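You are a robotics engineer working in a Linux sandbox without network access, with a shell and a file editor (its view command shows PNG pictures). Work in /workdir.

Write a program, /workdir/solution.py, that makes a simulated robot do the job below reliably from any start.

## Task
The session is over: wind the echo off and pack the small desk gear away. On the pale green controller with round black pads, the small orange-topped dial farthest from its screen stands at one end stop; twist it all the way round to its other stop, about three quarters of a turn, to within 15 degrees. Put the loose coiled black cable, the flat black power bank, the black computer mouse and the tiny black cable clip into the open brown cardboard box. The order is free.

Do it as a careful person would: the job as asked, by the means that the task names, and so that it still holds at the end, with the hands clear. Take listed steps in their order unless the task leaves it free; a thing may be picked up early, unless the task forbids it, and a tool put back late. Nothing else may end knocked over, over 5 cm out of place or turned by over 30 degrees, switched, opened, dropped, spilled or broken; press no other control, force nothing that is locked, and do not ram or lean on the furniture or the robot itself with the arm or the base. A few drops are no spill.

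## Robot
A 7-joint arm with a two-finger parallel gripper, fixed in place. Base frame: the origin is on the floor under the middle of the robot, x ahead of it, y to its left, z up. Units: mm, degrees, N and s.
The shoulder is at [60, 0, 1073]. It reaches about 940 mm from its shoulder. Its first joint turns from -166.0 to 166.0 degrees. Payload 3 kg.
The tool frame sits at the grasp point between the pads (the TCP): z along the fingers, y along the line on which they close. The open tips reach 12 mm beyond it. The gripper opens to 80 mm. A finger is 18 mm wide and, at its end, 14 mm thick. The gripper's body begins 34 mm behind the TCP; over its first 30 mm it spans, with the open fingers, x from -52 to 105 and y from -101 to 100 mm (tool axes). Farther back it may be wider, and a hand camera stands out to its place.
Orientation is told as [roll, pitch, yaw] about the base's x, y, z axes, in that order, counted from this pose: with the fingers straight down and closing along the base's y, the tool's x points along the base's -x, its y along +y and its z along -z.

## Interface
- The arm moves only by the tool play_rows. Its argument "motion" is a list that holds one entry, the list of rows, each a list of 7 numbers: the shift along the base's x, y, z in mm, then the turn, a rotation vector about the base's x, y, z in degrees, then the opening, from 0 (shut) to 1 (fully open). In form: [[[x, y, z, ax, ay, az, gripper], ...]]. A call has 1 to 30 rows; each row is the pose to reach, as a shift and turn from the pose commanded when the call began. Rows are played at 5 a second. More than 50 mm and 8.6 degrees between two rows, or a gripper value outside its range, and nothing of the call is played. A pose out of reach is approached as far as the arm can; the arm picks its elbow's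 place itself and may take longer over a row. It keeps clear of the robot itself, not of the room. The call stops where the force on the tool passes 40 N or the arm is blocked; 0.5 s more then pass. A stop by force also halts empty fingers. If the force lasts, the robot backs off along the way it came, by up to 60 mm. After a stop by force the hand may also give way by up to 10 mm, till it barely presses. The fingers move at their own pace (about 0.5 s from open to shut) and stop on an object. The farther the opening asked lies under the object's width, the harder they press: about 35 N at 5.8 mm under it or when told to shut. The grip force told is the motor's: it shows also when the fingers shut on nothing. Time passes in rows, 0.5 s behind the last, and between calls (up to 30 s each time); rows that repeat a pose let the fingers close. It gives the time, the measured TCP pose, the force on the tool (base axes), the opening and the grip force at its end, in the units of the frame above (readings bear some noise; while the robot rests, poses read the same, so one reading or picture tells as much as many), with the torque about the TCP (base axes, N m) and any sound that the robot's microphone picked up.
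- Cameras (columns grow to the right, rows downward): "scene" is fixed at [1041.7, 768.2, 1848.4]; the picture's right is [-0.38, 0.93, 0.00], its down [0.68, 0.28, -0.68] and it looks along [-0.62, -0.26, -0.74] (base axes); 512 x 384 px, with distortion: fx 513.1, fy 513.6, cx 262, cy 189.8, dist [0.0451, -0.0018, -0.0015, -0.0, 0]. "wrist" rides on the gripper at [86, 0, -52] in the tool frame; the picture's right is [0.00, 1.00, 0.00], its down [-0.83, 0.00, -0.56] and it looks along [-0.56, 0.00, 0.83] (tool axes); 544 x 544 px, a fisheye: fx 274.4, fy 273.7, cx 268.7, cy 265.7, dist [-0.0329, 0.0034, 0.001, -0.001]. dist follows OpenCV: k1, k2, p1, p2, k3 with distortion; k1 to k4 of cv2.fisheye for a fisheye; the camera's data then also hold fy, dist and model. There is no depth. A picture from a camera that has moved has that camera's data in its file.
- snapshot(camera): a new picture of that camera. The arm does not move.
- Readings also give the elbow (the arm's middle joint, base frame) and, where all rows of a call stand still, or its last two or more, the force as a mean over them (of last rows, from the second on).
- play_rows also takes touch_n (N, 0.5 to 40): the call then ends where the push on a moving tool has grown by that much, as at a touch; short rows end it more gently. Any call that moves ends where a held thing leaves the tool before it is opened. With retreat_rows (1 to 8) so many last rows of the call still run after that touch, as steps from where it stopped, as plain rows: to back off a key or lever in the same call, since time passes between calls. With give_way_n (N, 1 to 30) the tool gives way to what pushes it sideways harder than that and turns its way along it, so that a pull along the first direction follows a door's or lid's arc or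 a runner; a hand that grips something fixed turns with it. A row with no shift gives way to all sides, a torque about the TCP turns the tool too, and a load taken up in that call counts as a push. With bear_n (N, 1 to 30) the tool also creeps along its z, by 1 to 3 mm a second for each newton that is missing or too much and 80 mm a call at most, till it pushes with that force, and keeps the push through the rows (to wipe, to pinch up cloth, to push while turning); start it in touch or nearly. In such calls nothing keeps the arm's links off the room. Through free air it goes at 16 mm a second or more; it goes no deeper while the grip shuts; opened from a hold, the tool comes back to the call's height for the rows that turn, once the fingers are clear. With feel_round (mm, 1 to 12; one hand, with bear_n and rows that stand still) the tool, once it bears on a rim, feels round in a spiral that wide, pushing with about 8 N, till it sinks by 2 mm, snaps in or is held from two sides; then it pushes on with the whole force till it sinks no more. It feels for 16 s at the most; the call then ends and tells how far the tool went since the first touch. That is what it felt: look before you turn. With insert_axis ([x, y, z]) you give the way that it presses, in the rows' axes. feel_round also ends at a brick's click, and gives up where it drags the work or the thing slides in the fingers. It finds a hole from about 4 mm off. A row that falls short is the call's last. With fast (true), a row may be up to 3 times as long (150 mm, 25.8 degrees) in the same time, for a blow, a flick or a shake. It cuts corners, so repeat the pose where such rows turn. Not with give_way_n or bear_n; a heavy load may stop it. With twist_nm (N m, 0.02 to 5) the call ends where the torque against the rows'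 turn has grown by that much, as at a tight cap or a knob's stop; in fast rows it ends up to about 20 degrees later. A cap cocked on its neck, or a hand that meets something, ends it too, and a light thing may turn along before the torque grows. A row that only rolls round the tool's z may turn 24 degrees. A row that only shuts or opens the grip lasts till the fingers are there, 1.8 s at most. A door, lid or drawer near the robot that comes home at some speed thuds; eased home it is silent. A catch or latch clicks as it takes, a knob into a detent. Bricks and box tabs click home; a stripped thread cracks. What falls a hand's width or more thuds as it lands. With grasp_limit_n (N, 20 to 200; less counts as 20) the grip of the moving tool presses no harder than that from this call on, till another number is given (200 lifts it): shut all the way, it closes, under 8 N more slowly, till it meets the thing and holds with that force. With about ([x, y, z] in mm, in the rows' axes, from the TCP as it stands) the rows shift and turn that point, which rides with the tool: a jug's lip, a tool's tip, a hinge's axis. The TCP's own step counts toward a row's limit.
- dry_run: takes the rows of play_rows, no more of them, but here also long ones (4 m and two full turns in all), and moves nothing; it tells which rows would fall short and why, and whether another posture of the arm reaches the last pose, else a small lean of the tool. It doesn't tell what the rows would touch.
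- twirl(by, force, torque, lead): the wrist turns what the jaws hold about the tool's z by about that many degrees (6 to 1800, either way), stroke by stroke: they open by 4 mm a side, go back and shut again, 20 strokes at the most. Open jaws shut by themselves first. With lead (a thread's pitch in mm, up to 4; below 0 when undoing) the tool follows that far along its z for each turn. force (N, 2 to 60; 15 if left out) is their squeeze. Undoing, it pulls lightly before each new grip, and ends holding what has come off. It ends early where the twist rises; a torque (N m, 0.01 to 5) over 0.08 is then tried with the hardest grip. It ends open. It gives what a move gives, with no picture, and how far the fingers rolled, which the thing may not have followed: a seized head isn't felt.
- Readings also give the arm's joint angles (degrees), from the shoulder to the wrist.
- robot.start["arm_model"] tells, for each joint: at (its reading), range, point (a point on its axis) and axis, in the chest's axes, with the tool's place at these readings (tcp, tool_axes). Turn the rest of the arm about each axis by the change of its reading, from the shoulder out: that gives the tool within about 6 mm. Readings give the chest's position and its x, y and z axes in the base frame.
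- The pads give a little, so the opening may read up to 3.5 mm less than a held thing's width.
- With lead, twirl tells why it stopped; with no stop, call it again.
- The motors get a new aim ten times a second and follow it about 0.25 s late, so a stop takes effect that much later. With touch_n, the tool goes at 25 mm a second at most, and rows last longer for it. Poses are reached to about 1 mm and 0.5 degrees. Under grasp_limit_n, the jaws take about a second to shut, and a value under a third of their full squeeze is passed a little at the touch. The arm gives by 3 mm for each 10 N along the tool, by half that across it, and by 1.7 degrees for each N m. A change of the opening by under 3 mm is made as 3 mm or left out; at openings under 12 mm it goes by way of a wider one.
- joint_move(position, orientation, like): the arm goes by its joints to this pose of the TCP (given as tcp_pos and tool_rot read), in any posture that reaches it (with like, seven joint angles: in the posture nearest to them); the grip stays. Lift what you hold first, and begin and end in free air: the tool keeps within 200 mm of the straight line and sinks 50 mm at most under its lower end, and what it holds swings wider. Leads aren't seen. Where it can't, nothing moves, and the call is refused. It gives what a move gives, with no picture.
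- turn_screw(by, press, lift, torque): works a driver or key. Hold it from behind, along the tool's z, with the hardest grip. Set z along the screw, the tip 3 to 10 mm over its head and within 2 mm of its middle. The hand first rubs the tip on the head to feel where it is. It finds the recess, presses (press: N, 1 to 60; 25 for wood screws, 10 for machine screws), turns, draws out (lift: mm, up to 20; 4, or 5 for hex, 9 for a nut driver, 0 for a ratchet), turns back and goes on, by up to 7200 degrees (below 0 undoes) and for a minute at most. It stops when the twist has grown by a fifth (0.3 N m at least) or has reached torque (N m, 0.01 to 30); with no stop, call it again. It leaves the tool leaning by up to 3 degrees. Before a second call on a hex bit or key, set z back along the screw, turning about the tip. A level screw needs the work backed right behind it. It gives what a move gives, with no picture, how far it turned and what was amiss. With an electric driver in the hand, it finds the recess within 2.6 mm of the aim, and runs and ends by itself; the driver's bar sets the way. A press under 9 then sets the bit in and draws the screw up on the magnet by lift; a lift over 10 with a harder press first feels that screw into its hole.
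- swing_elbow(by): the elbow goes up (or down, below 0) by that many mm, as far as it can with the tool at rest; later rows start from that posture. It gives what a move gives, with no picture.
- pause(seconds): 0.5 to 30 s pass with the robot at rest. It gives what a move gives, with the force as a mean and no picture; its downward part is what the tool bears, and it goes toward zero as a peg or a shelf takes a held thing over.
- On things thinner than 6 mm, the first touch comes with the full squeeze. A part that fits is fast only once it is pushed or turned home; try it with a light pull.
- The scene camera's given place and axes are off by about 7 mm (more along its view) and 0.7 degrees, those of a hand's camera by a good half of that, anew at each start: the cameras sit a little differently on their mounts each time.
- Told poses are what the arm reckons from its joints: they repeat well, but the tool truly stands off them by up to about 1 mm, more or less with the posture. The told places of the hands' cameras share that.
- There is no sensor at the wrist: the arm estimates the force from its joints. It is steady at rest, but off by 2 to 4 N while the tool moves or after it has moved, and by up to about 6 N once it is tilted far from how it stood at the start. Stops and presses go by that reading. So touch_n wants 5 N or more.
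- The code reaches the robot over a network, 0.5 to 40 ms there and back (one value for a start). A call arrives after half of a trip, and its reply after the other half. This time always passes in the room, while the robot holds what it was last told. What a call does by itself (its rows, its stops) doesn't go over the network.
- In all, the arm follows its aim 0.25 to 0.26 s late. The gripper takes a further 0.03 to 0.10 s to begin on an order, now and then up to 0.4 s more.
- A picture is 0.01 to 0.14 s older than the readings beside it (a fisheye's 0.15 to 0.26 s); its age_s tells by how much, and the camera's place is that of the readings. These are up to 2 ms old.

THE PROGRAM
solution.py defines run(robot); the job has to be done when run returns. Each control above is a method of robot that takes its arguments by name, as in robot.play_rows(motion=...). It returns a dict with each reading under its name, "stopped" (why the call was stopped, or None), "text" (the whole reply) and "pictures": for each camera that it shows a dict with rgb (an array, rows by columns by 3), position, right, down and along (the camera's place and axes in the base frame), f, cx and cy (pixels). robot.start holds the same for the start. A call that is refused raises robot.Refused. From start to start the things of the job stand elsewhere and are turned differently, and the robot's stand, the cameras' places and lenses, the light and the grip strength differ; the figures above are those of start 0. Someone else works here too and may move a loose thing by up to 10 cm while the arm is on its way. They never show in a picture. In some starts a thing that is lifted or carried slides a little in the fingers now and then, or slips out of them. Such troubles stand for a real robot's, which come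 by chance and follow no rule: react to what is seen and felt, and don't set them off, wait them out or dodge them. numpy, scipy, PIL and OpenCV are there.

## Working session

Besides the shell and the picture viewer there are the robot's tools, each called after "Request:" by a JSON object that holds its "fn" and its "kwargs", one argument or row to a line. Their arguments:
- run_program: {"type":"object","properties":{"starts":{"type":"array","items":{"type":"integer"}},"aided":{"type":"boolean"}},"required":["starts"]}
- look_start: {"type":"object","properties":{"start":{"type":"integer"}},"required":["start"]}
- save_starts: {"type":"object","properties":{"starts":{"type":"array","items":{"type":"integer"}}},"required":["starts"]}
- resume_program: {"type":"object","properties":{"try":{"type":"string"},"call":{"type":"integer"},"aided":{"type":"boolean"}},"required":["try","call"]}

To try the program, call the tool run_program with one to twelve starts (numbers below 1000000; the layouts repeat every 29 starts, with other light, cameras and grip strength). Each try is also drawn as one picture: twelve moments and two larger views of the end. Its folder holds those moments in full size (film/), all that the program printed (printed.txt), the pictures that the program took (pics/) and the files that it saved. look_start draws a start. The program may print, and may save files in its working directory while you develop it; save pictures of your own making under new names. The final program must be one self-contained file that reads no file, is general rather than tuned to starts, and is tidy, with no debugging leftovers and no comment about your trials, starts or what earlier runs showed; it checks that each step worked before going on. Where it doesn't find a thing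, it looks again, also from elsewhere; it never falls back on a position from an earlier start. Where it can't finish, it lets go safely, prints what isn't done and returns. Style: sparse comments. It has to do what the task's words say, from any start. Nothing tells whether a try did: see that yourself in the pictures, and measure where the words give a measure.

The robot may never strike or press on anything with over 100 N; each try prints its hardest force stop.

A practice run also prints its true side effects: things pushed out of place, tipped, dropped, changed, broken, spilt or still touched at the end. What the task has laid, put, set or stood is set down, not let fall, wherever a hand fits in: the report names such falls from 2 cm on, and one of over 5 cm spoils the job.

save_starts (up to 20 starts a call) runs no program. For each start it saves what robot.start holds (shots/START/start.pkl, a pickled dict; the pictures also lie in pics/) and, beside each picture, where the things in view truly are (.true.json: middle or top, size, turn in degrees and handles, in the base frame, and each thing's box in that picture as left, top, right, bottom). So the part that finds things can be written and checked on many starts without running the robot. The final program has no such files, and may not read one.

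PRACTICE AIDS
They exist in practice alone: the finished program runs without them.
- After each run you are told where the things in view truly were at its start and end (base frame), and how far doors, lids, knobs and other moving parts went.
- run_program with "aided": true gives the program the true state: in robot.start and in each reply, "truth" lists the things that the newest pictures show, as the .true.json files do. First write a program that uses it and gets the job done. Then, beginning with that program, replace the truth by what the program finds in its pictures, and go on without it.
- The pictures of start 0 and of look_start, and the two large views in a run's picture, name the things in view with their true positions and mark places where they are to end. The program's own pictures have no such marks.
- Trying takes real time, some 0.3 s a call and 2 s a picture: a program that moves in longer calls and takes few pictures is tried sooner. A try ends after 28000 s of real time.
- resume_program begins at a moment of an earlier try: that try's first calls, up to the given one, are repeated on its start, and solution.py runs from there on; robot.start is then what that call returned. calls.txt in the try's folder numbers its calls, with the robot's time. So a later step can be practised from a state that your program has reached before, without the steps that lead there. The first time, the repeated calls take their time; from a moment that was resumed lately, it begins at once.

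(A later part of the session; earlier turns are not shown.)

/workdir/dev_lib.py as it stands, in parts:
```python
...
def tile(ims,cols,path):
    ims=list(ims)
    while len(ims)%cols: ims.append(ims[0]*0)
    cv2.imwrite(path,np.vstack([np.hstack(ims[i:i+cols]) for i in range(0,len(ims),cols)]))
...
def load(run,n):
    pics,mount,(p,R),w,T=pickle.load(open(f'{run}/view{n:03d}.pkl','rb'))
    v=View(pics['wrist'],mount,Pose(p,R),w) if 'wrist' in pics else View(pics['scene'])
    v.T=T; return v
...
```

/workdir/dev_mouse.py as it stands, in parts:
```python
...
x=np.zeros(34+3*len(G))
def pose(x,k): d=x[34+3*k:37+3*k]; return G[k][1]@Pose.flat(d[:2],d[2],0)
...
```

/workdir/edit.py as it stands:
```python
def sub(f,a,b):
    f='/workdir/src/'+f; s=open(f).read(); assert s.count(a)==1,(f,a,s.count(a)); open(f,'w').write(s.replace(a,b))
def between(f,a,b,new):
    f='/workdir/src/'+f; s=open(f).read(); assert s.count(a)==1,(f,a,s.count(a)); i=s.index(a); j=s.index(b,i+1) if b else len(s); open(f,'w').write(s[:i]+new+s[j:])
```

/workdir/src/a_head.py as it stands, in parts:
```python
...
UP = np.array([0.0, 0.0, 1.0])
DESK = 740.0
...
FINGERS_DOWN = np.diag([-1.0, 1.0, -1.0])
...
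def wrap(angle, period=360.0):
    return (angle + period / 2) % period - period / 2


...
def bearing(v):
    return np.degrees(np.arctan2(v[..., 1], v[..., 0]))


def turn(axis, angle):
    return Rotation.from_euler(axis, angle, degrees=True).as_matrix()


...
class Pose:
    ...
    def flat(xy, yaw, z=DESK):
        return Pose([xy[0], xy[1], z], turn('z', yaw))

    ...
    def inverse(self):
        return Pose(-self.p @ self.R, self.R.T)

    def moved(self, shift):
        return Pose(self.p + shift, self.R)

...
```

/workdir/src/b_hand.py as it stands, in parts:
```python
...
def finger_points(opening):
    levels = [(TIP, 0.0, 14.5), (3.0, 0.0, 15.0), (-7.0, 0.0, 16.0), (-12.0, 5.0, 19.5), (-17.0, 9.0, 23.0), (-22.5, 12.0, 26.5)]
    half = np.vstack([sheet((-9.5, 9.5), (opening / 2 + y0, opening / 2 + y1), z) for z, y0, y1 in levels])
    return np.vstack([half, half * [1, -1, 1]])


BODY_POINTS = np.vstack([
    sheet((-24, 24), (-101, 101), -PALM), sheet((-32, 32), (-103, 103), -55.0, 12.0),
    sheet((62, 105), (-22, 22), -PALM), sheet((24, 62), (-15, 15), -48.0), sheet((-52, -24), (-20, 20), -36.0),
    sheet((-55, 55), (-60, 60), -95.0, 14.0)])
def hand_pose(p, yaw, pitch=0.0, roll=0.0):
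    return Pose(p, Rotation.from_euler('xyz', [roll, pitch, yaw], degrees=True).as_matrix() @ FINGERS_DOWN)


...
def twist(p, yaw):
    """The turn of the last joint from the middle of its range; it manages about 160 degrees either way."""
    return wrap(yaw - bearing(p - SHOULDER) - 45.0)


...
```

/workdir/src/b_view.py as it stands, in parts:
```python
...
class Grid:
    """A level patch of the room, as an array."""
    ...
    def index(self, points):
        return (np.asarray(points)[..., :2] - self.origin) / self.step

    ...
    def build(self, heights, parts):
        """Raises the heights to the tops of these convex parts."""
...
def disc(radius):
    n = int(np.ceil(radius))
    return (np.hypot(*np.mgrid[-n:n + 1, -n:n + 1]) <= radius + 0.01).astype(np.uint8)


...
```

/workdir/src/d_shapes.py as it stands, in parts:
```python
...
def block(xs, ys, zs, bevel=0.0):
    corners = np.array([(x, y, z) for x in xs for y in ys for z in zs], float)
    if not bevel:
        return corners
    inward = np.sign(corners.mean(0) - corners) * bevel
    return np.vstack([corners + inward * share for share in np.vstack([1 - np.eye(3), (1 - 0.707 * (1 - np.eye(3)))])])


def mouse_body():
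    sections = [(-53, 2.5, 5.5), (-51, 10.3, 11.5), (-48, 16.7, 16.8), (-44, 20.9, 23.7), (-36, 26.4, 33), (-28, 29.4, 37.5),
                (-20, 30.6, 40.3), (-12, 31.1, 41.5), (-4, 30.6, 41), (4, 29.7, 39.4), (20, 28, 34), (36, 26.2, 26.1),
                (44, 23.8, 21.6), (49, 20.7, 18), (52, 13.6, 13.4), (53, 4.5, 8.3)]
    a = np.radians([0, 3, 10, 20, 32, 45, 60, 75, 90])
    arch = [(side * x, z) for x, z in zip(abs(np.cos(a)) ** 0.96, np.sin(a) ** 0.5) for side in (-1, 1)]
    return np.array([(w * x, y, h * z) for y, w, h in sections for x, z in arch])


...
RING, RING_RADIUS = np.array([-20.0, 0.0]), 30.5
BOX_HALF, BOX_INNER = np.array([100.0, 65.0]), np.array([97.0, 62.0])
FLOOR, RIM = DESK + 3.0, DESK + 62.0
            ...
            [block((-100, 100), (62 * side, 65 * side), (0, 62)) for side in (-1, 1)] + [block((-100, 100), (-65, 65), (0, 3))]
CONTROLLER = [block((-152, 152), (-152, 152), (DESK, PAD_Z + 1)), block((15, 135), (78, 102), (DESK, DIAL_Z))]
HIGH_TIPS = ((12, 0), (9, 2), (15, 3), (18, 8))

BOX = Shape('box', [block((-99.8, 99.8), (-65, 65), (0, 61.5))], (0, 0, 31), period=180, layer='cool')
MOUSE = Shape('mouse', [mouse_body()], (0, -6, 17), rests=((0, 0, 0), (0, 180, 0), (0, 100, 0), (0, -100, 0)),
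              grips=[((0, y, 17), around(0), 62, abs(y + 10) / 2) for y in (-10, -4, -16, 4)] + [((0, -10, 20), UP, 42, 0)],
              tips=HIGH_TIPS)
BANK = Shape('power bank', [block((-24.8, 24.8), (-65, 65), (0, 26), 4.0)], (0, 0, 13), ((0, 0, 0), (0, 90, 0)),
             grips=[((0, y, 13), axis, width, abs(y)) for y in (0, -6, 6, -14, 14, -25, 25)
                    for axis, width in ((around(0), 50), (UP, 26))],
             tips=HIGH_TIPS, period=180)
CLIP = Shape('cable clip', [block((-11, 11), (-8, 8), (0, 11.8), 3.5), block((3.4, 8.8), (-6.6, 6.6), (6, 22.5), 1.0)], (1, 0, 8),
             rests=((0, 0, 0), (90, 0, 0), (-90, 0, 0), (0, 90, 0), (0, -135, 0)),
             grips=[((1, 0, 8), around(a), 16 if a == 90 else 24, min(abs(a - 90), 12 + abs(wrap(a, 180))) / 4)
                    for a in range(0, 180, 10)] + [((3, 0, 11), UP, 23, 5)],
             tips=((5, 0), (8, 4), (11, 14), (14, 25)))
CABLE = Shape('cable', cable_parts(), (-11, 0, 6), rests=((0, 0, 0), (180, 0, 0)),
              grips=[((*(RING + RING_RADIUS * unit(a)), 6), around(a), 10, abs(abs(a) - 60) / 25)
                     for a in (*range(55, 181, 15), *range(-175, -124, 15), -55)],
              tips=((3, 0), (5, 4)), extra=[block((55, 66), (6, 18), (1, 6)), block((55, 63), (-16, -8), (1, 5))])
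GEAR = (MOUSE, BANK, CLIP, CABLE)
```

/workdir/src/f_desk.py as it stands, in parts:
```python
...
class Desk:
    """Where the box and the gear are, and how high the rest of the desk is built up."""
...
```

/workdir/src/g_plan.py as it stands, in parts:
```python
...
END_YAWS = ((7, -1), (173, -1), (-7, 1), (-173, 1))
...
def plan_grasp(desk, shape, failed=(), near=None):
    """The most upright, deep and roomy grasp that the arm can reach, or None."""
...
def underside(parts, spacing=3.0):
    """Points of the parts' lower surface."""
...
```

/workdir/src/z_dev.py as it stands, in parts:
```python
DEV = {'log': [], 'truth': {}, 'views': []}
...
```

```bash
cd /workdir && cat src/g_plan.py src/h_pack.py src/y_run.py src/z_dev.py
```

```text
# ---------------------------------------------------------------- planning

# The mouse's turns in the box that lay one of its sides along an end wall, each with that end.
END_YAWS = ((7, -1), (173, -1), (-7, 1), (-173, 1))


class Grasp:
    def __init__(self, hand, width, opening, cost):
        self.hand, self.width, self.opening, self.cost = hand, width, opening, cost


def apart(a, b):
    """How far two poses differ, a degree counting as a millimetre."""
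    return np.linalg.norm(a.p - b.p) + np.degrees(Rotation.from_matrix(a.R @ b.R.T).magnitude())


def collides(grid, heights, hand, opening):
    points = np.vstack([hand(finger_points(opening)), hand(BODY_POINTS), wrist_points(hand)])
    return (points[:, 2] < grid.read(heights, points) + 1.5).any()


def plan_grasp(desk, shape, failed=(), near=None):
    """The most upright, deep and roomy grasp that the arm can reach, or None."""
    pose, grid = desk.poses[shape], desk.grid
    foot = pose(shape.hull)[:, 2].min()
    tight, roomy = grid.grow(desk.relief(), 2.5), grid.grow(desk.relief(without=shape), 9.0)
    pitches = [sign * angle for angle in (6, 12, 20, 28, 35, 42, 50) for sign in (-1, 1)] + [0]
    options = [(cost + tip_cost + abs(pitch) * (0.25 if shape is CLIP else 1.0) + abs(roll) * (0.5 + width / 80) + 9 - spare,
                pose(point), bearing(pose.R @ axis) + flip, pitch, roll, tip, width, min(80, width + 2 * spare))
               for point, axis, width, cost in shape.grips if abs(pose.R[2] @ axis) < 0.6
               for flip, (tip, tip_cost), pitch, roll, spare in product((-90, 90), shape.tips, pitches, (0, -5, 5, -10, 10, -16, 16), (9, 5))]
    best = None
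    for cost, point, yaw, pitch, roll, tip, width, opening in sorted(options, key=lambda option: option[0]):
        if best and cost >= best.cost:
            break
        hand = hand_pose(point, yaw, pitch, roll)
        hand = hand.moved(-6.0 * hand.R[:, 2]).lifted_to(foot + tip - TIP * hand.R[2, 2])
        reach, turned = stretch(hand.p, hand.R[:, 2]), abs(twist(hand.p, yaw))
        if reach > 710 or turned > 150 or collides(grid, tight, hand, opening):
            continue
        cost += 12 * collides(grid, roomy, hand, opening) + max(reach - 698, 0) / 2 + max(turned - 90, 0) / 30
        cost += 40 * sum(apart(hand, other) < 12 for other in failed) + (min(apart(hand, near), 30) / 6 if near else 0)
        if best is None or cost < best.cost:
            best = Grasp(hand, width, opening, cost)
    return best


def underside(parts, spacing=3.0):
    """Points of the parts' lower surface."""
    points = np.vstack(parts)
    grid = Grid((points.min(0) + points.max(0))[:2] / 2, np.ptp(points, axis=0)[:2] / 2 + 2, 0.5)
    depths = np.full(grid.shape, -np.inf)
    grid.build(depths, [part * [1, 1, -1] for part in parts])
    mask = np.isfinite(depths)
    rim = np.vstack([c[::int(2 * spacing), 0] for c in cv2.findContours(mask.astype(np.uint8), cv2.RETR_LIST, cv2.CHAIN_APPROX_NONE)[0]])
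    keep = np.zeros(grid.shape, bool)
    keep[::12, ::12] = True
    keep[rim[:, 1], rim[:, 0]] = True
    return at_height(grid.xy[keep & mask], -depths[keep & mask])


def stances(shape, held):
    """The upright hand and, where the thing then hangs askew, the hand that makes it level."""
    upright = hand_pose((0, 0, 0), 0)
    up = (upright.R @ held.R)[:, np.argmax(abs(held.R[2]))]
    up = up * np.sign(up[2])
    if shape is CLIP or up[2] > 0.998:
        return [upright]
    return [upright, Pose((0, 0, 0), Rotation.align_vectors([UP], [up])[0].as_matrix() @ upright.R)]


def plan_spot(desk, shape, held, opening, anyhow=False):
    """The hand pose that sets the held thing down in the box with the most room round it, and that room."""
    box = Pose.flat(desk.poses[BOX].p, desk.poses[BOX].yaw, 0.0)
    grid, area = Grid((0, 0), BOX_INNER + 160, 1.0), Grid((0, 0), BOX_INNER, 1.0)
    heights = np.where((abs(grid.xy) < BOX_INNER).all(-1), FLOOR, RIM)
    for other in filter(desk.inside, GEAR):
        if other is not shape:
            grid.build(heights, [(box.inverse() @ desk.poses[other])(part) for part in other.solid])
    support = grid.read(-grid.grow(-heights, 8.0), area.xy)
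    heights = np.rint(heights).astype(np.int16)
    lying = (stances(shape, held)[-1] @ held).R[2]
    foot, top = (shape.middle - shape.hull).dot(lying).max(), np.ptp(shape.hull @ lying)
    choices = []
    for stance in stances(shape, held):
        thing = stance @ held
        stance = stance.moved(-thing(shape.middle))
        points = np.vstack([underside([(stance @ held)(part) for part in shape.solid]), stance(finger_points(opening)), stance(BODY_POINTS)])
        points = points[points[:, 2] < RIM - FLOOR]
        turns = [(yaw - thing.yaw, end) for yaw, end in END_YAWS] if shape is MOUSE and not anyhow else [(yaw, 0) for yaw in range(0, 360, 3)]
        for yaw, end in turns:
            if abs(twist(box.p, box.yaw + yaw)) < 140:
                level = np.zeros(area.shape, np.int16)
                cells = np.c_[grid.index(area.origin + (points @ turn('z', yaw).T)[:, :2]), points[:, 2]]
                for col, row, z in np.rint(cells).astype(int).tolist():
                    np.maximum(level, heights[row:row + area.shape[0], col:col + area.shape[1]] - z, out=level)
                fall = np.where(anyhow | (support + top < RIM), level - foot - support, np.inf)
                choices.append((fall, level, box @ Pose.flat((0, 0), yaw, 0.0) @ stance, end))
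    best = (-np.inf, None, 0.0)
    for allowed, (fall, level, hand, end) in product((3, 7, 11, 16) + (30, 42) * anyhow, choices):
        if fall.min() > allowed:
            continue
        room = cv2.distanceTransform(np.pad(fall <= allowed, 1).astype(np.uint8), cv2.DIST_L2, cv2.DIST_MASK_PRECISE)[1:-1, 1:-1]
        merit = 3 * np.minimum(room, 5) + 0.5 * np.minimum(room, 15) - 0.4 * allowed - 0.5 * (support - FLOOR)
        merit += 0.4 * (end * area.xy[..., 0] - abs(end * area.xy[..., 1])) - abs(wrap(hand.yaw - desk.arm.aim.yaw)) / 100
        cell = np.unravel_index(np.argmax(np.where(room > 0, merit, -np.inf)), area.shape)
        if merit[cell] > best[0]:
            close = np.linalg.norm(area.xy - area.xy[cell], axis=-1) < min(room[cell], 4)
            best = (merit[cell], hand.moved(box.R @ at_height(area.xy[cell], level[close].max() + 1.0)), room[cell])
    return best[1:]


# ---------------------------------------------------------------- packing

CARRY_Z = DESK + 112.0
IN_HAND = (10, 3, 8, 6, 12, 8)


def rise(arm):
    arm.move(arm.aim.lifted_to(max(arm.aim.p[2], TRAVEL_Z)), 15.0)


def descend(desk, shape, grasp):
    """Brings the fingers down round the thing; False where it has moved or something is in the way."""
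    arm, pose = desk.arm, desk.poses[shape]
    arm.opening = grasp.opening
    arm.move(grasp.hand.lifted_to(arm.aim.p[2]), rest=1)
    for z in (pose(shape.hull)[:, 2].max() + TIP + 18, grasp.hand.p[2]):
        if not arm.move(grasp.hand.lifted_to(z), 5.0, rest=2, touch_n=8):
            return False
        fit = desk.follow(arm.look(), shape)
        if fit.rating < 0.3 or shifted(shape, pose, fit.pose) > 6:
            return False
    return True


def pick(desk, shape, failed):
    """Takes the thing up; gives its pose in the hand."""
    arm, earlier = desk.arm, None
    for _ in range(7):
        grasp = plan_grasp(desk, shape, failed, earlier)
        if grasp is None:
            raise Trouble(f'there is no room to grasp the {shape.name}')
        dev_print('grasp', shape.name, np.round(grasp.hand.p, 1), round(grasp.hand.yaw), round(grasp.hand.tilt), grasp.opening, round(grasp.cost, 1))  # DEV
        if earlier is None or apart(grasp.hand, earlier) > 25:
            earlier, arm.opening = grasp.hand, 80.0
            if not desk.update(arm.look_from(grasp.hand.lifted_to(TRAVEL_Z)), shape):
                del desk.poses[shape]
                raise Trouble(f'the {shape.name} is not where it was')
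            continue
        earlier = None
        if descend(desk, shape, grasp):
            arm.set_fingers(0)
            held = arm.tool.inverse() @ desk.poses[shape]
            if -12 < arm.width - grasp.width < 8 and arm.width > 3:
                arm.move(arm.aim.lifted_to(CARRY_Z), 12.0, rest=2)
                return held
            arm.set_fingers(grasp.opening)
        failed.append(grasp.hand)
        rise(arm)
    raise Trouble(f'the {shape.name} could not be grasped')


def see_held(desk, view, shape, held):
    """The thing's pose in the hand, where it may have slid."""
    tool, hide = desk.arm.tool, desk.hider(shape, held=True)
    if desk.arm.width < 3:
        del desk.poses[shape]
        raise Trouble(f'the {shape.name} slipped out of the fingers')
    fit = fit_shape([view], shape, tool @ held, IN_HAND, tool.R, (12, 8, 5, 4, 3, 3), hide)
    if fit.rating < 0.7:
        slides = [Pose((x, 0, z), turn('y', a)) for x, z, a in product((0, -10, 10), (0, 8), (0, -15, 15))]
        other = best_fit(fit_shape([view], shape, tool @ slide @ held, IN_HAND, tool.R, (20, 12, 7, 4, 3, 3), hide) for slide in slides)
        fit = other if other.rating > fit.rating + 0.1 else fit
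    dev_err('held', shape, fit)  # DEV
    desk.poses[shape] = fit.pose if fit.rating > 0.3 else tool @ held
    dev_print('   in hand', np.round((tool.inverse() @ desk.poses[shape])(shape.middle), 1))  # DEV
    return tool.inverse() @ desk.poses[shape]


def stow(desk, shape, held, anyhow):
    """Sets the held thing down in the box."""
    arm = desk.arm
    for _ in range(7):
        view = arm.look()
        held = see_held(desk, view, shape, held)
        near = np.linalg.norm((view.eye - desk.poses[BOX].p)[:2]) < 170
        if near:
            fit = desk.follow(view, BOX)
            if fit.rating > LIKELY and shifted(BOX, fit.pose, desk.poses[BOX]) > 3:
                desk.set_pose(BOX, fit.pose)
        hand, room = plan_spot(desk, shape, held, arm.width + 8, anyhow)
        if hand is None:
            raise Trouble(f'there is no room for the {shape.name} in the box')
        dev_print('spot', shape.name, np.round(hand.p, 1), round(hand.yaw), round(hand.tilt), room)  # DEV
        over = hand.lifted_to(max(CARRY_Z, RIM + 15 + hand.p[2] - (hand @ held)(shape.hull)[:, 2].min()))
        there = near and apart(arm.aim, over) < 15
        if not arm.move(over, 25.0, 6.0, rest=2) or not there:
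            continue
        arm.move(hand, 5.0, rest=2, touch_n=7)
        held = see_held(desk, arm.look(), shape, held)
        if arm.tool.p[2] < hand.p[2] + 8 and desk.inside(shape):
            arm.set_fingers(arm.width + 8)
            rise(arm)
            return
        arm.move(over, 12.0, rest=2)
    raise Trouble(f'the {shape.name} could not be set down in the box')


def inspect_box(desk):
    """Looks into the box and corrects where it and its contents are."""
    arm, box = desk.arm, desk.poses[BOX]
    yaw = min((box.yaw + k * 90 for k in range(4)), key=lambda yaw: abs(wrap(yaw - arm.aim.yaw)) + 2 * max(abs(twist(box.p, yaw)) - 110, 0))
    arm.opening = 80.0
    view = arm.look_from(camera_over(box.p[:2] - 40 * unit(yaw), yaw, DESK + 170))
    if not desk.update(view, BOX):
        view = desk.find_box()
    for shape in filter(desk.inside, GEAR):
        fit = desk.follow(view, shape)
        if fit.rating > LIKELY:
            desk.poses[shape] = fit.pose


def shove_mouse(desk):
    """Pushes the mouse against an end wall with the spread fingertips."""
    arm, box, pose = desk.arm, desk.poses[BOX], desk.poses[MOUSE]
    local = box.inverse() @ pose
    yaw, end = min(END_YAWS, key=lambda e: abs(wrap(local.yaw - e[0])) + 500 * (e[1] * local.p[0] < 0))
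    goal = Pose.flat((0, 0), yaw, 3.0)
    goal = box @ goal.moved([end * (BOX_INNER[0] + 0.5 - (end * goal(MOUSE.hull)[:, 0]).max()), 0, 0])
    side = -end * np.sign(np.cos(np.radians(yaw)))
    flip = min((0, 180), key=lambda flip: abs(twist(box.p, goal.yaw + flip)))
    start, finish = (hand_pose(at_height(p([side * (37.7 + gap), -6, 0]), RIM - PALM + 3), p.yaw + flip)
                     for p, gap in ((pose, 9), (goal, 0)))
    arm.opening = 40.0
    if arm.travel(start.lifted_to(CARRY_Z)) and arm.move(start, 5.0, rest=1, touch_n=7):
        arm.move(finish, 4.0, 2.0, rest=2, touch_n=8)
        desk.poses[MOUSE] = goal
        arm.move(arm.aim.moved(-5 * end * box.R[:, 0]), 5.0)
    rise(arm)


def run(robot):
    arm = Arm(robot)
    controller = calibrate_camera(arm, seek_controller(arm, robot.start['pictures']))
    desk = Desk(arm, controller)
    desk.survey()
    for shape in GEAR:
        try:
            stow(desk, shape, pick(desk, shape, []), False)
            inspect_box(desk)
            if shape is MOUSE:
                shove_mouse(desk)
                inspect_box(desk)
        except Trouble as trouble:
            print(trouble)
            arm.look()
            return


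DEV = {'log': [], 'truth': {}, 'views': []}
DEV_NAMES = {'mouse': 'computer mouse', 'power bank': 'power bank', 'cable clip': 'cable clip', 'cable': 'coiled cable', 'box': 'tape box'}


def dev_print(*a):
    DEV['log'].append(' '.join(str(x) for x in a))
    open('dev.txt', 'a').write(DEV['log'][-1] + '\n')


def dev_move(arm, options):
    r = arm.reply
    DEV['t'] = r['time']
    extra = [l for l in r['text'].split('\n') if 'sound' in l or 'hear' in l or 'short' in l]
    dev_print('  mv', r['time'], np.round(arm.aim.p, 1).tolist(), r['tcp_pos'], r['tool_rot'], 'w', r['width'], r['grasp_force'], 'F', r['ft_force'], 'j7', r['joint angles'][6], options or '', ('STOP ' + str(r['stopped'])) if r['stopped'] else '', extra or '')


def dev_look(arm, reply):
    DEV['truth'] = {t['name']: t for t in reply.get('truth', [])}
    DEV['n'] = DEV.get('n', 0) + 1
    dev_print('  look', DEV['n'], 'w', arm.width)
    import pickle
    pickle.dump((reply['pictures'], arm.mount, (arm.tool.p, arm.tool.R), arm.width, DEV['truth']), open(f"view{DEV['n']:03d}.pkl", 'wb'))


def dev_err(tag, shape, fit):
    if fit is None or fit.pose is None:
        return dev_print(tag, shape.name, 'None')
    t = DEV['truth'].get(DEV_NAMES[shape.name])
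    pose = fit.pose
    c = pose([0, 0, {'mouse': 21.5, 'power bank': 13, 'cable clip': 11.5, 'cable': 7, 'box': 31}[shape.name]])
    out = f'{tag} {shape.name} at {np.round(c, 1).tolist()} yaw {pose.yaw:.1f} tilt {np.degrees(np.arccos(np.clip(pose.R[2, 2], -1, 1))):.1f} score {fit.score:.2f} seen {fit.seen:.2f}'
    if t:
        out += f" ERR {np.round(c - t['centre'], 1).tolist()} {wrap(pose.yaw - t['yaw'], shape.period):.1f} true tilt {t['tilt']} foot {t['foot_top_z']}"
    dev_print(out)
```

View /workdir/start0/pics/000_scene.png

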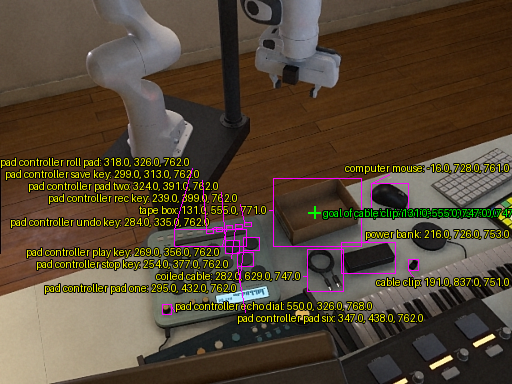

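```bash
cd /workdir && cat dev_pack.py; echo ------; cat dev_t6.py; echo -----; cat dev_lib.py; nproc; ls v/*.pkl runs
```

```text
import numpy as np
from scipy.optimize import differential_evolution
Y=np.array([-53,-52,-49,-44,-36,-28,-20,-12,-4,4,12,20,28,36,44,49,52,53.]);W=np.array([0,8.5,15,21.5,27.5,29.7,30.7,31,30.6,29.6,28.5,27.5,26.7,25.4,23,19,12,5.])
M=np.r_[np.c_[W,Y],np.c_[-W,Y]]
def rr(w,l,r): 
    a=np.radians(np.arange(0,91,30)); q=np.c_[w/2-r+r*np.cos(a),l/2-r+r*np.sin(a)]
    return np.vstack([q*s for s in ([1,1],[1,-1],[-1,1],[-1,-1])])
B=rr(50,130,3)
L,Wd=194,124
D=np.c_[np.cos(np.radians(np.arange(0,360,1))),np.sin(np.radians(np.arange(0,360,1)))]
def tf(P,x,y,a):
    c,s=np.cos(np.radians(a)),np.sin(np.radians(a)); return P@np.array([[c,s],[-s,c]])+[x,y]
def wall(P): return min(P[:,0].min(),L-P[:,0].max(),P[:,1].min(),Wd-P[:,1].max())
def gap(A,Bb): return ((A@D.T).min(0)-(Bb@D.T).max(0)).max()
def fing(w,y0,t): return [np.array([(s*w/2,y0-10),(s*w/2,y0+10),(s*(w/2+t),y0-10),(s*(w/2+t),y0+10)]) for s in (-1,1)]
def f(x,push,show=False):
    m=tf(M,*x[:3]); b=tf(B,*x[3:6])
    c=[wall(b),gap(m,b),min(wall(tf(q,*x[3:6])) for q in fing(52,x[6],26.5)),min(gap(tf(q,*x[3:6]),m) for q in fing(52,x[6],17))]
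    if push: 
        c.append(wall(m)*20+5)
        if push==1: c.append(min(m[:,1].min(),Wd-m[:,1].max())-1)
    else: c+=[wall(m),min(wall(tf(q,*x[:3])) for q in fing(63,-8,26.5))]
    if show: print(np.round(x,1),np.round(c,1))
    return -min(c)
for push in (0,1,2):
  for lo,hi in ((0,90),(-180,-90),(-90,0),(90,180)):
    r=differential_evolution(f,[(25,70),(25,62),(lo,hi),(100,135),(50,85),(-140,-50),(-12,12)],args=(push,),seed=1,maxiter=250,popsize=12,tol=1e-4,polish=False)
    print(push,end=' '); f(r.x,push,True)
------
from dev_lib import *
import time
SH={s.name:s for s in GEAR+(BOX,)}
def desk_of(s):
    P,H,o,C=pickle.load(open(f'v/desk{s}.pkl','rb')); d=Desk(type("A",(),{"aim":hand_pose((0,0,0),45)}),Pose(*C)); d.poses={SH[k]:Pose(*v) for k,v in P.items()}; d.heights=H; d.grid=Grid(o+600,600.,2.); return d
def ang(h): return np.round(Rotation.from_matrix(h.R@FINGERS_DOWN).as_euler('xyz',degrees=True)).tolist()
if __name__=='__main__':
  ims=[]
  for s in (4,6,11,13,22,28):
    d=desk_of(s); print(s)
    for sh in GEAR:
        t=time.time(); g=plan_grasp(d,sh); t1=time.time()-t
        if g is None: print('  ',sh.name,None); continue
        held=g.hand.inverse()@d.poses[sh]
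        t=time.time(); hand,room=plan_spot(d,sh,held,g.width+6)
        out=f'   {sh.name:10s} z {g.hand.p[2]:.1f} {ang(g.hand)} cost {g.cost:.1f} open {g.opening} reach {stretch(g.hand.p,g.hand.R[:,2]):.0f} {t1:.1f}s'
        if hand is None: print(out,'no spot'); continue
        P=d.poses[BOX].inverse()@hand@held
        print(out,'| spot',np.round(P(sh.middle),1).tolist(),round(P.yaw),'tcp z',round(hand.p[2],1),ang(hand)[:2],'room',round(float(room),1),f'{time.time()-t:.1f}s')
        if sh is MOUSE:
            e=np.sign(P.p[0]); P=P.moved([e*(96.5-(P(sh.hull)[:,0]*e).max()),0,0])
        P=sh.resting(P(sh.middle),P.yaw,z=3 if P(sh.middle)[2]<35 and sh is not CABLE else 29)
        d.poses[sh]=d.poses[BOX]@P
    h=np.clip((d.relief()-DESK)*3,0,255).astype('u1'); im=cv2.applyColorMap(h,cv2.COLORMAP_TURBO)
    ims.append(cv2.resize(im[::-1][235:365,235:365],None,fx=2,fy=2,interpolation=0))
  tile(ims,6,'v/z.png')
-----
import glob,pickle,json
exec(''.join(open(f).read() for f in sorted(glob.glob('/workdir/src/*.py'))))
from dev_cam import truth,start,deskframe
def tool_of(pic):
    v=View(pic); s,c=0.5624,0.8269
    return v.told@Pose(CAMERA_AT,np.array([[0,1,0],[-c,0,-s],[-s,0,c]]).T).inverse()
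def wview(r,mount=None,opening=80.):
    pic=r['pictures']['wrist']; return View(pic,mount,tool_of(pic),opening)
def show(view,gam=0.7): return (255*(view.rgb[...,::-1]/255)**gam).astype('u1').copy()
def tile(ims,cols,path):
    ims=list(ims)
    while len(ims)%cols: ims.append(ims[0]*0)
    cv2.imwrite(path,np.vstack([np.hstack(ims[i:i+cols]) for i in range(0,len(ims),cols)]))
NAMES={'computer mouse':MOUSE,'power bank':BANK,'cable clip':CLIP,'coiled cable':CABLE,'tape box':BOX}
def draw(im,view,shape,pose,col=(0,255,0),k=1):
    pts,_=outline(view,[pose(p) for p in shape.parts],pose.p[2],2.5)
    for u in view.pixels(pts): cv2.circle(im,tuple(np.round((u+0.5)*k-0.5).astype(int).tolist()),0,col,-1)
def err(shape,pose,t):
    P=Pose.flat(t['centre'],t['yaw']); c=np.array([0,0,t['size'][2]/2])
    return np.round(np.r_[(pose(c)-t['centre']),wrap(pose.yaw-t['yaw'],shape.period)],1).tolist()
dev_print=print
def load(run,n):
    pics,mount,(p,R),w,T=pickle.load(open(f'{run}/view{n:03d}.pkl','rb'))
    v=View(pics['wrist'],mount,Pose(p,R),w) if 'wrist' in pics else View(pics['scene'])
    v.T=T; return v
def true_pose(v,name):
    t=v.T[name]; return Pose.flat(t['centre'],t['yaw'],t['foot_top_z'][0])
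def overlay(run,n,names=('computer mouse','tape box','power bank'),k=1,inner=(97,62)):
    v=load(run,n); im=cv2.resize(show(v),None,fx=k,fy=k,interpolation=cv2.INTER_CUBIC)
    for nm in names:
        if nm in v.T:
            P=true_pose(v,nm); draw(im,v,NAMES[nm],P,k=k)
            if nm=='tape box':
                pts=np.vstack([sheet((-inner[0],inner[0]),(y,y),62,6) for y in (-inner[1],inner[1])]+[sheet((x,x),(-inner[1],inner[1]),62,6) for x in (-inner[0],inner[0])])
                for u in v.pixels(P(pts)): cv2.circle(im,tuple(np.round((u+0.5)*k-0.5).astype(int).tolist()),0,(255,0,255),-1)
    return im
2
v/desk11.pkl
v/desk13.pkl
v/desk22.pkl
v/desk28.pkl
v/desk4.pkl
v/desk6.pkl

runs:
003_start1
004_start9
005_start9
006_start0
006_start3
007_start11
007_start13
007_start22
007_start28
007_start4
007_start6
008_start0
008_start22
```

```bash
cd /workdir && cat > dev_pack2.py <<'E'
import numpy as np,sys
from scipy.optimize import differential_evolution
S=np.array([(-53,1.3),(-51,9.5),(-48,16.3),(-44,20.6),(-36,26.1),(-28,29.4),(-20,30.5),(-12,31.2),(-4,30.8),(4,29.9),(20,28.0),(36,26.5),(44,24.3),(49,21.2),(52,13.3),(53,3.1)])
M=np.r_[np.c_[S[:,1],S[:,0]],np.c_[-S[:,1],S[:,0]]]
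B=np.array([(25,65),(25,-65),(-25,65),(-25,-65.)])
L,Wd=192,122
a=np.radians(np.arange(0,360,1)); D=np.c_[np.cos(a),np.sin(a)]
def tf(P,x,y,a):
    c,s=np.cos(np.radians(a)),np.sin(np.radians(a)); return P@np.array([[c,s],[-s,c]])+[x,y]
def wall(P): return min(P[:,0].min(),L-P[:,0].max(),P[:,1].min(),Wd-P[:,1].max())
def gap(A,Bb): return ((A@D.T).min(0)-(Bb@D.T).max(0)).max()
def fing(w,y0,t): return [np.array([(s*w/2,y0-10),(s*w/2,y0+10),(s*(w/2+t),y0-10),(s*(w/2+t),y0+10)]) for s in (-1,1)]
def f(x,mode,show=False):
    m=tf(M,*x[:3]); b=tf(B,*x[3:6])
    if mode=='mouse first':
        c=[wall(b),gap(m,b),min(wall(tf(q,*x[3:6])) for q in fing(54,x[6],26.5)),min(gap(tf(q,*x[3:6]),m) for q in fing(54,x[6],17)),wall(m)*20+5]
    else:
        c=[wall(m),gap(m,b),min(wall(tf(q,*x[:3])) for q in fing(66,x[6],26.5)),min(gap(tf(q,*x[:3]),b) for q in fing(66,x[6],15)),wall(b)*20+10]
    if show: print(mode,np.round(x,1),np.round(c,1))
    return -min(c)
for mode in ('mouse first','bank first'):
  for lo,hi in ((0,45),(45,90),(90,135),(135,180),(-45,0),(-90,-45),(-135,-90),(-180,-135)):
    bnd=[(25,80),(25,97),(lo,hi),(100,170),(25,75),(-180,0),(-12,12) if mode[0]=='m' else (-12,8)]
    r=differential_evolution(f,bnd,args=(mode,),seed=1,maxiter=200,popsize=12,tol=1e-4,polish=False)
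    f(r.x,mode,True)
E
time python dev_pack2.py
```

```text
mouse first [  30.4   52.6    6.9  123.5   61.  -127.4    5.6] [ 1.7  1.7  9.  30.3  1.7]
mouse first [  49.8   45.3   45.9  123.4   61.  -127.3   11.9] [1.7 1.7 5.1 2.7 1.7]
mouse first [ 53.2  84.2 112.7 120.8  50.1 -67.   12. ] [1.6 1.6 1.6 1.6 1.6]
mouse first [ 49.4  76.5 135.1 123.5  61.  -52.6  11.8] [1.7 1.7 5.3 3.3 1.7]
mouse first [ 32.7  68.9  -7.8 125.3  61.  -50.8  -1.6] [ 0.5  0.5 12.2 24.9  0.5]
mouse first [ 47.7  75.3 -52.2 123.7  61.  -52.4  12. ] [1.5 1.5 5.2 1.5 1.5]
mouse first [  47.7   46.6 -127.9  123.7   61.  -127.6   12. ] [1.5 1.5 5.2 1.5 1.6]
mouse first [  31.5   67.8 -177.1  127.    60.6  -90.     0.7] [-0.  -0.   7.1 56.1 -0. ]
bank first [ 39.2  77.2  36.9 127.7  61.  -48.4 -12. ] [-7.1 -7.1 -7.1 19.6 -7.1]
bank first [  49.7   51.9   67.1  127.2   61.2 -131.     8. ] [-3.7 -3.7 -3.7 -3.7 -3.7]
bank first [ 49.7  70.1 112.9 127.2  60.8 -49.    8. ] [-3.7 -3.7 -3.7 -3.7 -3.7]
bank first [ 47.6  75.4 146.1 127.4  25.  -89.5  -9. ] [-2.3 -2.3 -2.3 -2.  -2.3]
bank first [ 46.2  73.8 -33.8 127.4  25.  -89.4   8. ] [-4.3 -4.3 -4.3 -4.3 -4.2]
bank first [ 48.   67.2 -59.  126.7  61.1 -50.  -12. ] [-1.5 -1.5 -1.5 -1.5 -1.5]
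bank first [  48.    55.  -121.   126.7   61.1 -130.   -12. ] [-1.5 -1.5 -1.5 -1.5 -1.5]
bank first [  40.    81.1 -136.7  127.5   61.   -48.6    7.6] [-5.2 -5.2 -5.  31.  -5.1]
real	0m44.130s
user	0m44.188s
sys	0m0.052s
```

```bash
cd /workdir && cp -r src src_old1 && cat > /tmp/e1.py <<'E'
from edit import *
between('d_shapes.py','    sections = [','    a = np.radians','''    sections = [(-53, 1.3, 5.1), (-51, 9.5, 11.1), (-48, 16.3, 16.5), (-44, 20.6, 23.7), (-36, 26.1, 33.9), (-28, 29.4, 39.1),
                (-20, 30.5, 42.7), (-12, 31.2, 43.7), (-4, 30.8, 42.8), (4, 29.9, 41.2), (20, 28, 35.4), (36, 26.5, 27.2),
                (44, 24.3, 22.3), (49, 21.2, 18.8), (52, 13.3, 14.5), (53, 3.1, 9.8)]
''')
sub('d_shapes.py','abs(np.cos(a)) ** 0.96, np.sin(a) ** 0.5)','abs(np.cos(a)) ** 1.095, np.sin(a) ** 0.52)')
between('d_shapes.py','BOX_HALF, BOX_INNER','CONTROLLER =','''BOX_INNER = np.array([96.0, 61.0])
FLOOR, RIM = DESK + 4.0, DESK + 62.0
BOX_WALLS = [block((96 * side, 100 * side), (-65, 65), (0, 62)) for side in (-1, 1)] + \\
            [block((-100, 100), (61 * side, 65 * side), (0, 62)) for side in (-1, 1)] + [block((-100, 100), (-65, 65), (0, 4))]
''')
sub('d_shapes.py','HIGH_TIPS = ((12, 0), (9, 2), (15, 3), (18, 8))\n','')
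sub('d_shapes.py','''abs(y + 10) / 2) for y in (-10, -4, -16, 4)] + [((0, -10, 20), UP, 42, 0)],
              tips=HIGH_TIPS)''','''abs(y + 6) / 2) for y in (-6, -12, 0, 6)] + [((0, -10, 20), UP, 42, 0)],
              tips=((8, 0), (11, 2), (13.5, 12)))''')
sub('d_shapes.py','tips=HIGH_TIPS, period=180)','tips=((8, 0), (12, 1), (15, 5), (18, 14)), extra=[block((-25, 25), (-65, 65), (0, 26))], period=180)')
sub('d_shapes.py','GEAR = (MOUSE, BANK, CLIP, CABLE)','GEAR = (MOUSE, CABLE, BANK, CLIP)')
between('g_plan.py','def plan_spot',None,'''def levelled(pose):
    """The turn that lays the thing on the face that points down most nearly."""
    up = pose.R[:, np.argmax(abs(pose.R[2]))]
    return Rotation.align_vectors([UP], [up * np.sign(up[2])])[0].as_matrix()


def stances(shape, held):
    """The upright hand and, where the thing then hangs askew, the hand that makes it level; its middle is the origin."""
    upright = hand_pose((0, 0, 0), 0)
    level = levelled(upright @ held)
    hands = [upright] if shape is CLIP or level[2, 2] > 0.998 else [upright, Pose((0, 0, 0), level @ upright.R)]
    return [hand.moved(-(hand @ held)(shape.middle)) for hand in hands]


class Spot:
    """The hand's pose at a set-down, and how far the thing then still is above its rest."""

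    def __init__(self, hand, fall, risk):
        self.hand, self.fall, self.risk = hand, fall, risk


def plan_spot(desk, shape, held, opening, anyhow=False):
    """The low place in the box at which small errors matter least, or None."""
    box = Pose.flat(desk.poses[BOX].p, desk.poses[BOX].yaw, 0.0)
    grid, area = Grid((0, 0), BOX_INNER + 160, 1.0), Grid((0, 0), BOX_INNER, 1.0)
    heights = np.where((abs(grid.xy) < BOX_INNER).all(-1), FLOOR, RIM)
    for other in filter(desk.inside, GEAR):
        if other is not shape:
            grid.build(heights, [(box.inverse() @ desk.poses[other])(part) for part in other.solid])
    heights = np.rint(heights).astype(np.int16)

    def lowest(points, yaw):
        level = np.zeros(area.shape, np.int16)
        cells = np.c_[grid.index(area.origin + (points @ turn('z', yaw).T)[:, :2]), points[:, 2]]
        for col, row, z in np.rint(cells[points[:, 2] < RIM - FLOOR]).astype(int).tolist():
            np.maximum(level, heights[row:row + area.shape[0], col:col + area.shape[1]] - z, out=level)
        return level.astype(np.float32)

    best, top = None, ((stances(shape, held)[-1] @ held)(shape.hull))[:, 2].max()
    for stance in stances(shape, held):
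        thing = stance @ held
        under = underside([thing(part) for part in shape.solid])
        quarters = [under[(bearing(under) - thing.yaw) % 360 // 90 == k] for k in range(4)]
        hand_points = stance(np.vstack([finger_points(opening), BODY_POINTS]))
        turns = [(yaw - thing.yaw, end) for yaw, end in END_YAWS] if shape is MOUSE and not anyhow else [(yaw, 0) for yaw in range(0, 360, 3)]
        for yaw, end in turns:
            if abs(twist(box.p, box.yaw + yaw)) > 140:
                continue
            levels, clear = np.array([lowest(points, yaw) for points in quarters]), lowest(hand_points, yaw) + 1.5
            # The thing comes to rest once each of its halves is borne.
            rest = np.maximum(levels, np.roll(levels, 1, axis=0)).min(0)
            fall = np.maximum(levels.max(0), clear) - rest
            fits = (fall < MOST_FALL[anyhow]) & (rest + (5 if anyhow else top) < RIM)
            cost = np.where(fall < MOST_FALL[anyhow] + 8, 0.4 * fall + np.maximum(fall - 14, 0) + 0.3 * (rest - FLOOR), 150).astype(np.float32)
            risk = cv2.GaussianBlur(cost, (0, 0), 2.5) + 0.2 * cv2.GaussianBlur(cost, (0, 0), 6.0)
            risk += abs(wrap(box.yaw + yaw - desk.arm.aim.yaw)) / 100 - 0.15 * end * area.xy[..., 0]
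            risk[cv2.erode(fits.astype(np.uint8), disc(1.5)) == 0] = np.inf
            cell = np.unravel_index(np.argmin(risk), area.shape)
            if risk[cell] < (best.risk if best else np.inf):
                low = max(rest[cell], clear[np.linalg.norm(area.xy - area.xy[cell], axis=-1) < 1.6].max())
                best = Spot(box @ Pose.flat(area.xy[cell], yaw, low) @ stance, low - rest[cell], risk[cell])
                best.dev = (float(fall[cell]), float(cv2.distanceTransform((fall < MOST_FALL[anyhow] + 8).astype(np.uint8), cv2.DIST_L2, 5)[cell]))  # DEV
    return best
''')
between('g_plan.py','def stances(shape, held):\n    """The upright hand and, where the thing then hangs askew, the hand that makes it level."""','def levelled','')
sub('g_plan.py','END_YAWS = ((7, -1), (173, -1), (-7, 1), (-173, 1))\n','END_YAWS = ((7, -1), (173, -1), (-7, 1), (-173, 1))\nMOST_FALL = {False: 19.0, True: 40.0}\n')
E
python /tmp/e1.py 2>&1 || PYTHONPATH=. python /tmp/e1.py
cat > dev_t6.py <<'E'
from dev_lib import *
import time
SH={s.name:s for s in GEAR+(BOX,)}
def desk_of(s):
    P,H,o,C=pickle.load(open(f'v/desk{s}.pkl','rb')); d=Desk(type("A",(),{"aim":hand_pose((0,0,0),45)}),Pose(*C)); d.poses={SH[k]:Pose(*v) for k,v in P.items()}; d.heights=H; d.grid=Grid(o+600,600.,2.); return d
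def ang(h): return np.round(Rotation.from_matrix(h.R@FINGERS_DOWN).as_euler('xyz',degrees=True)).tolist()
if __name__=='__main__':
  ims=[]
  for s in (4,6,11,13,22,28):
    d=desk_of(s); print(s)
    for sh in GEAR:
        t=time.time(); g=plan_grasp(d,sh); t1=time.time()-t
        if g is None: print('  ',sh.name,None); continue
        held=g.hand.inverse()@d.poses[sh]
        t=time.time(); sp=plan_spot(d,sh,held,g.width+8)
        out=f'   {sh.name:10s} z {g.hand.p[2]:.1f} {ang(g.hand)} cost {g.cost:.1f} open {g.opening} {t1:.1f}s'
        if sp is None: print(out,'no spot'); continue
        P=d.poses[BOX].inverse()@sp.hand@held
        print(out,'| spot',np.round(P(sh.middle),1).tolist(),round(P.yaw),'tcp z',round(sp.hand.p[2],1),'fall',round(float(sp.fall),1),'risk',round(float(sp.risk),1),np.round(sp.dev,1),f'{time.time()-t:.1f}s')
        P=P.moved([0,0,-sp.fall])
        if sh is MOUSE:
            e=np.sign(P.p[0]); P=P.moved([e*(95.5-(P(sh.hull)[:,0]*e).max()),0,0])
        d.poses[sh]=d.poses[BOX]@P
    g=Grid((0,0),(110,75),1.); h=np.zeros(g.shape); g.build(h,BOX_WALLS)
    for sh in GEAR: g.build(h,[(d.poses[BOX].inverse()@d.poses[sh])(p) for p in sh.solid])
    ims.append(cv2.applyColorMap(np.clip(h*4,0,255).astype('u1'),cv2.COLORMAP_TURBO)[::-1])
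  tile(ims,3,'v/z.png')
E
python dev_t6.py
```

```text
4
   mouse      z 760.7 [0.0, 0.0, 55.0] cost 0.0 open 80 0.2s | spot [-27.0, -6.0, 26.5] 7 tcp z 770.2 fall 5.5 risk 11.8 [5.5 8. ] 0.1s
   cable      z 755.7 [0.0, 0.0, 145.0] cost 0.2 open 28 0.2s | spot [40.0, -8.0, 20.5] -217 tcp z 770.2 fall 10.5 risk 9.9 [10.5 12. ] 0.9s
   power bank z 760.7 [0.0, 0.0, -170.0] cost 0.7 open 68 0.2s | spot [-25.0, -2.0, 50.5] -123 tcp z 798.2 fall 4.5 risk 34.8 [14.   5.8] 1.0s
   cable clip z 764.2 [-10.0, 35.0, -175.0] cost 54.5 open 42 2.1s | spot [35.0, 32.0, 14.5] 18 tcp z 769.7 fall 1.5 risk 5.5 [ 1.5 13. ] 0.6s
6
   mouse      z 763.7 [-5.0, -0.0, 60.0] cost 8.4 open 80 0.2s | spot [-28.0, 6.0, 23.5] -187 tcp z 770.2 fall 2.5 risk 9.1 [2.5 8. ] 0.1s
   cable      z 755.7 [0.0, 0.0, -170.0] cost 0.2 open 28 0.2s | spot [40.0, 8.0, 20.5] -148 tcp z 770.2 fall 10.5 risk 10.6 [10.5 13. ] 0.9s
   power bank z 760.7 [0.0, 0.0, 31.0] cost 0.0 open 68 0.2s | spot [-27.0, 3.0, 50.5] -57 tcp z 798.2 fall 3.5 risk 35.3 [13.  8.] 0.8s
   cable clip z 757.4 [0.0, 42.0, -81.0] cost 20.0 open 42 0.5s | spot [41.0, -35.0, 20.5] -77 tcp z 770.2 fall 8.5 risk 7.7 [ 8.5 14. ] 0.7s
11
   mouse      z 760.7 [0.0, 0.0, -162.0] cost 0.0 open 80 0.1s | spot [-27.0, -6.0, 26.5] 7 tcp z 770.2 fall 5.5 risk 11.5 [5.5 8. ] 0.1s
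   cable      z 755.7 [0.0, 0.0, -170.0] cost 0.2 open 28 0.2s | spot [40.0, -8.0, 20.5] -217 tcp z 770.2 fall 10.5 risk 9.8 [10.5 12. ] 0.9s
   power bank z 760.7 [0.0, 0.0, -108.0] cost 1.3 open 68 0.2s | spot [-25.0, -2.0, 50.5] -123 tcp z 798.2 fall 4.5 risk 35.2 [14.   5.8] 0.8s
   cable clip z 757.4 [0.0, 42.0, -91.0] cost 27.0 open 34 0.8s | spot [41.0, 31.0, 20.5] 0 tcp z 770.2 fall 9.5 risk 7.5 [ 9.5 16. ] 0.7s
13
   mouse      z 760.7 [0.0, 0.0, -167.0] cost 0.0 open 80 0.1s | spot [-27.0, -6.0, 26.5] 7 tcp z 770.2 fall 5.5 risk 11.5 [5.5 8. ] 0.0s
   cable      z 755.7 [0.0, 0.0, -123.0] cost 5.4 open 28 0.2s | spot [21.0, 11.0, 20.5] -47 tcp z 770.2 fall 10.5 risk 19.3 [10.5  7. ] 0.8s
   power bank z 760.7 [0.0, 0.0, 24.0] cost 0.2 open 68 0.2s | spot [-25.0, -2.0, 50.5] 57 tcp z 798.2 fall 4.5 risk 35.2 [14.   5.8] 0.9s
   cable clip z 758.4 [0.0, 35.0, -119.0] cost 16.6 open 42 0.6s | spot [69.0, 2.0, 19.5] -264 tcp z 770.0 fall 7.5 risk 7.7 [ 7.5 15.2] 0.8s
22
   mouse      z 760.6 [0.0, 6.0, 135.0] cost 6.0 open 80 0.2s | spot [-27.0, -5.0, 26.5] 7 tcp z 770.2 fall 5.5 risk 11.7 [6. 8.] 0.1s
   cable      z 755.7 [0.0, 0.0, -171.0] cost 12.2 open 28 0.4s | spot [40.0, -8.0, 20.5] -217 tcp z 770.2 fall 10.5 risk 9.6 [10.5 12. ] 0.9s
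   power bank z 760.7 [0.0, 0.0, 62.0] cost 0.0 open 68 0.2s | spot [-25.0, -3.0, 50.5] 57 tcp z 798.2 fall 3.5 risk 42.0 [14.   4.2] 1.0s
   cable clip z 757.7 [0.0, 0.0, 141.0] cost 0.0 open 34 0.4s | spot [43.0, 33.0, 20.5] -90 tcp z 770.2 fall 8.5 risk 7.3 [ 8.5 16. ] 0.7s
28
   mouse      z 760.7 [0.0, 0.0, -70.0] cost 2.0 open 80 0.2s | spot [-27.0, -6.0, 26.5] 7 tcp z 770.2 fall 5.5 risk 11.5 [5.5 8. ] 0.1s
   cable      z 755.7 [0.0, 0.0, -170.0] cost 0.2 open 28 0.2s | spot [40.0, -8.0, 20.5] -217 tcp z 770.2 fall 10.5 risk 9.8 [10.5 12. ] 0.9s
   power bank z 760.7 [0.0, 0.0, -135.0] cost 0.3 open 68 0.2s | spot [-25.0, -2.0, 50.5] -123 tcp z 798.2 fall 4.5 risk 35.2 [14.   5.8] 0.7s
   cable clip z 757.7 [0.0, 0.0, 30.0] cost 2.5 open 42 0.3s | spot [39.0, 35.0, 20.5] 77 tcp z 770.2 fall 8.5 risk 7.5 [ 8.5 15. ] 0.7s
```

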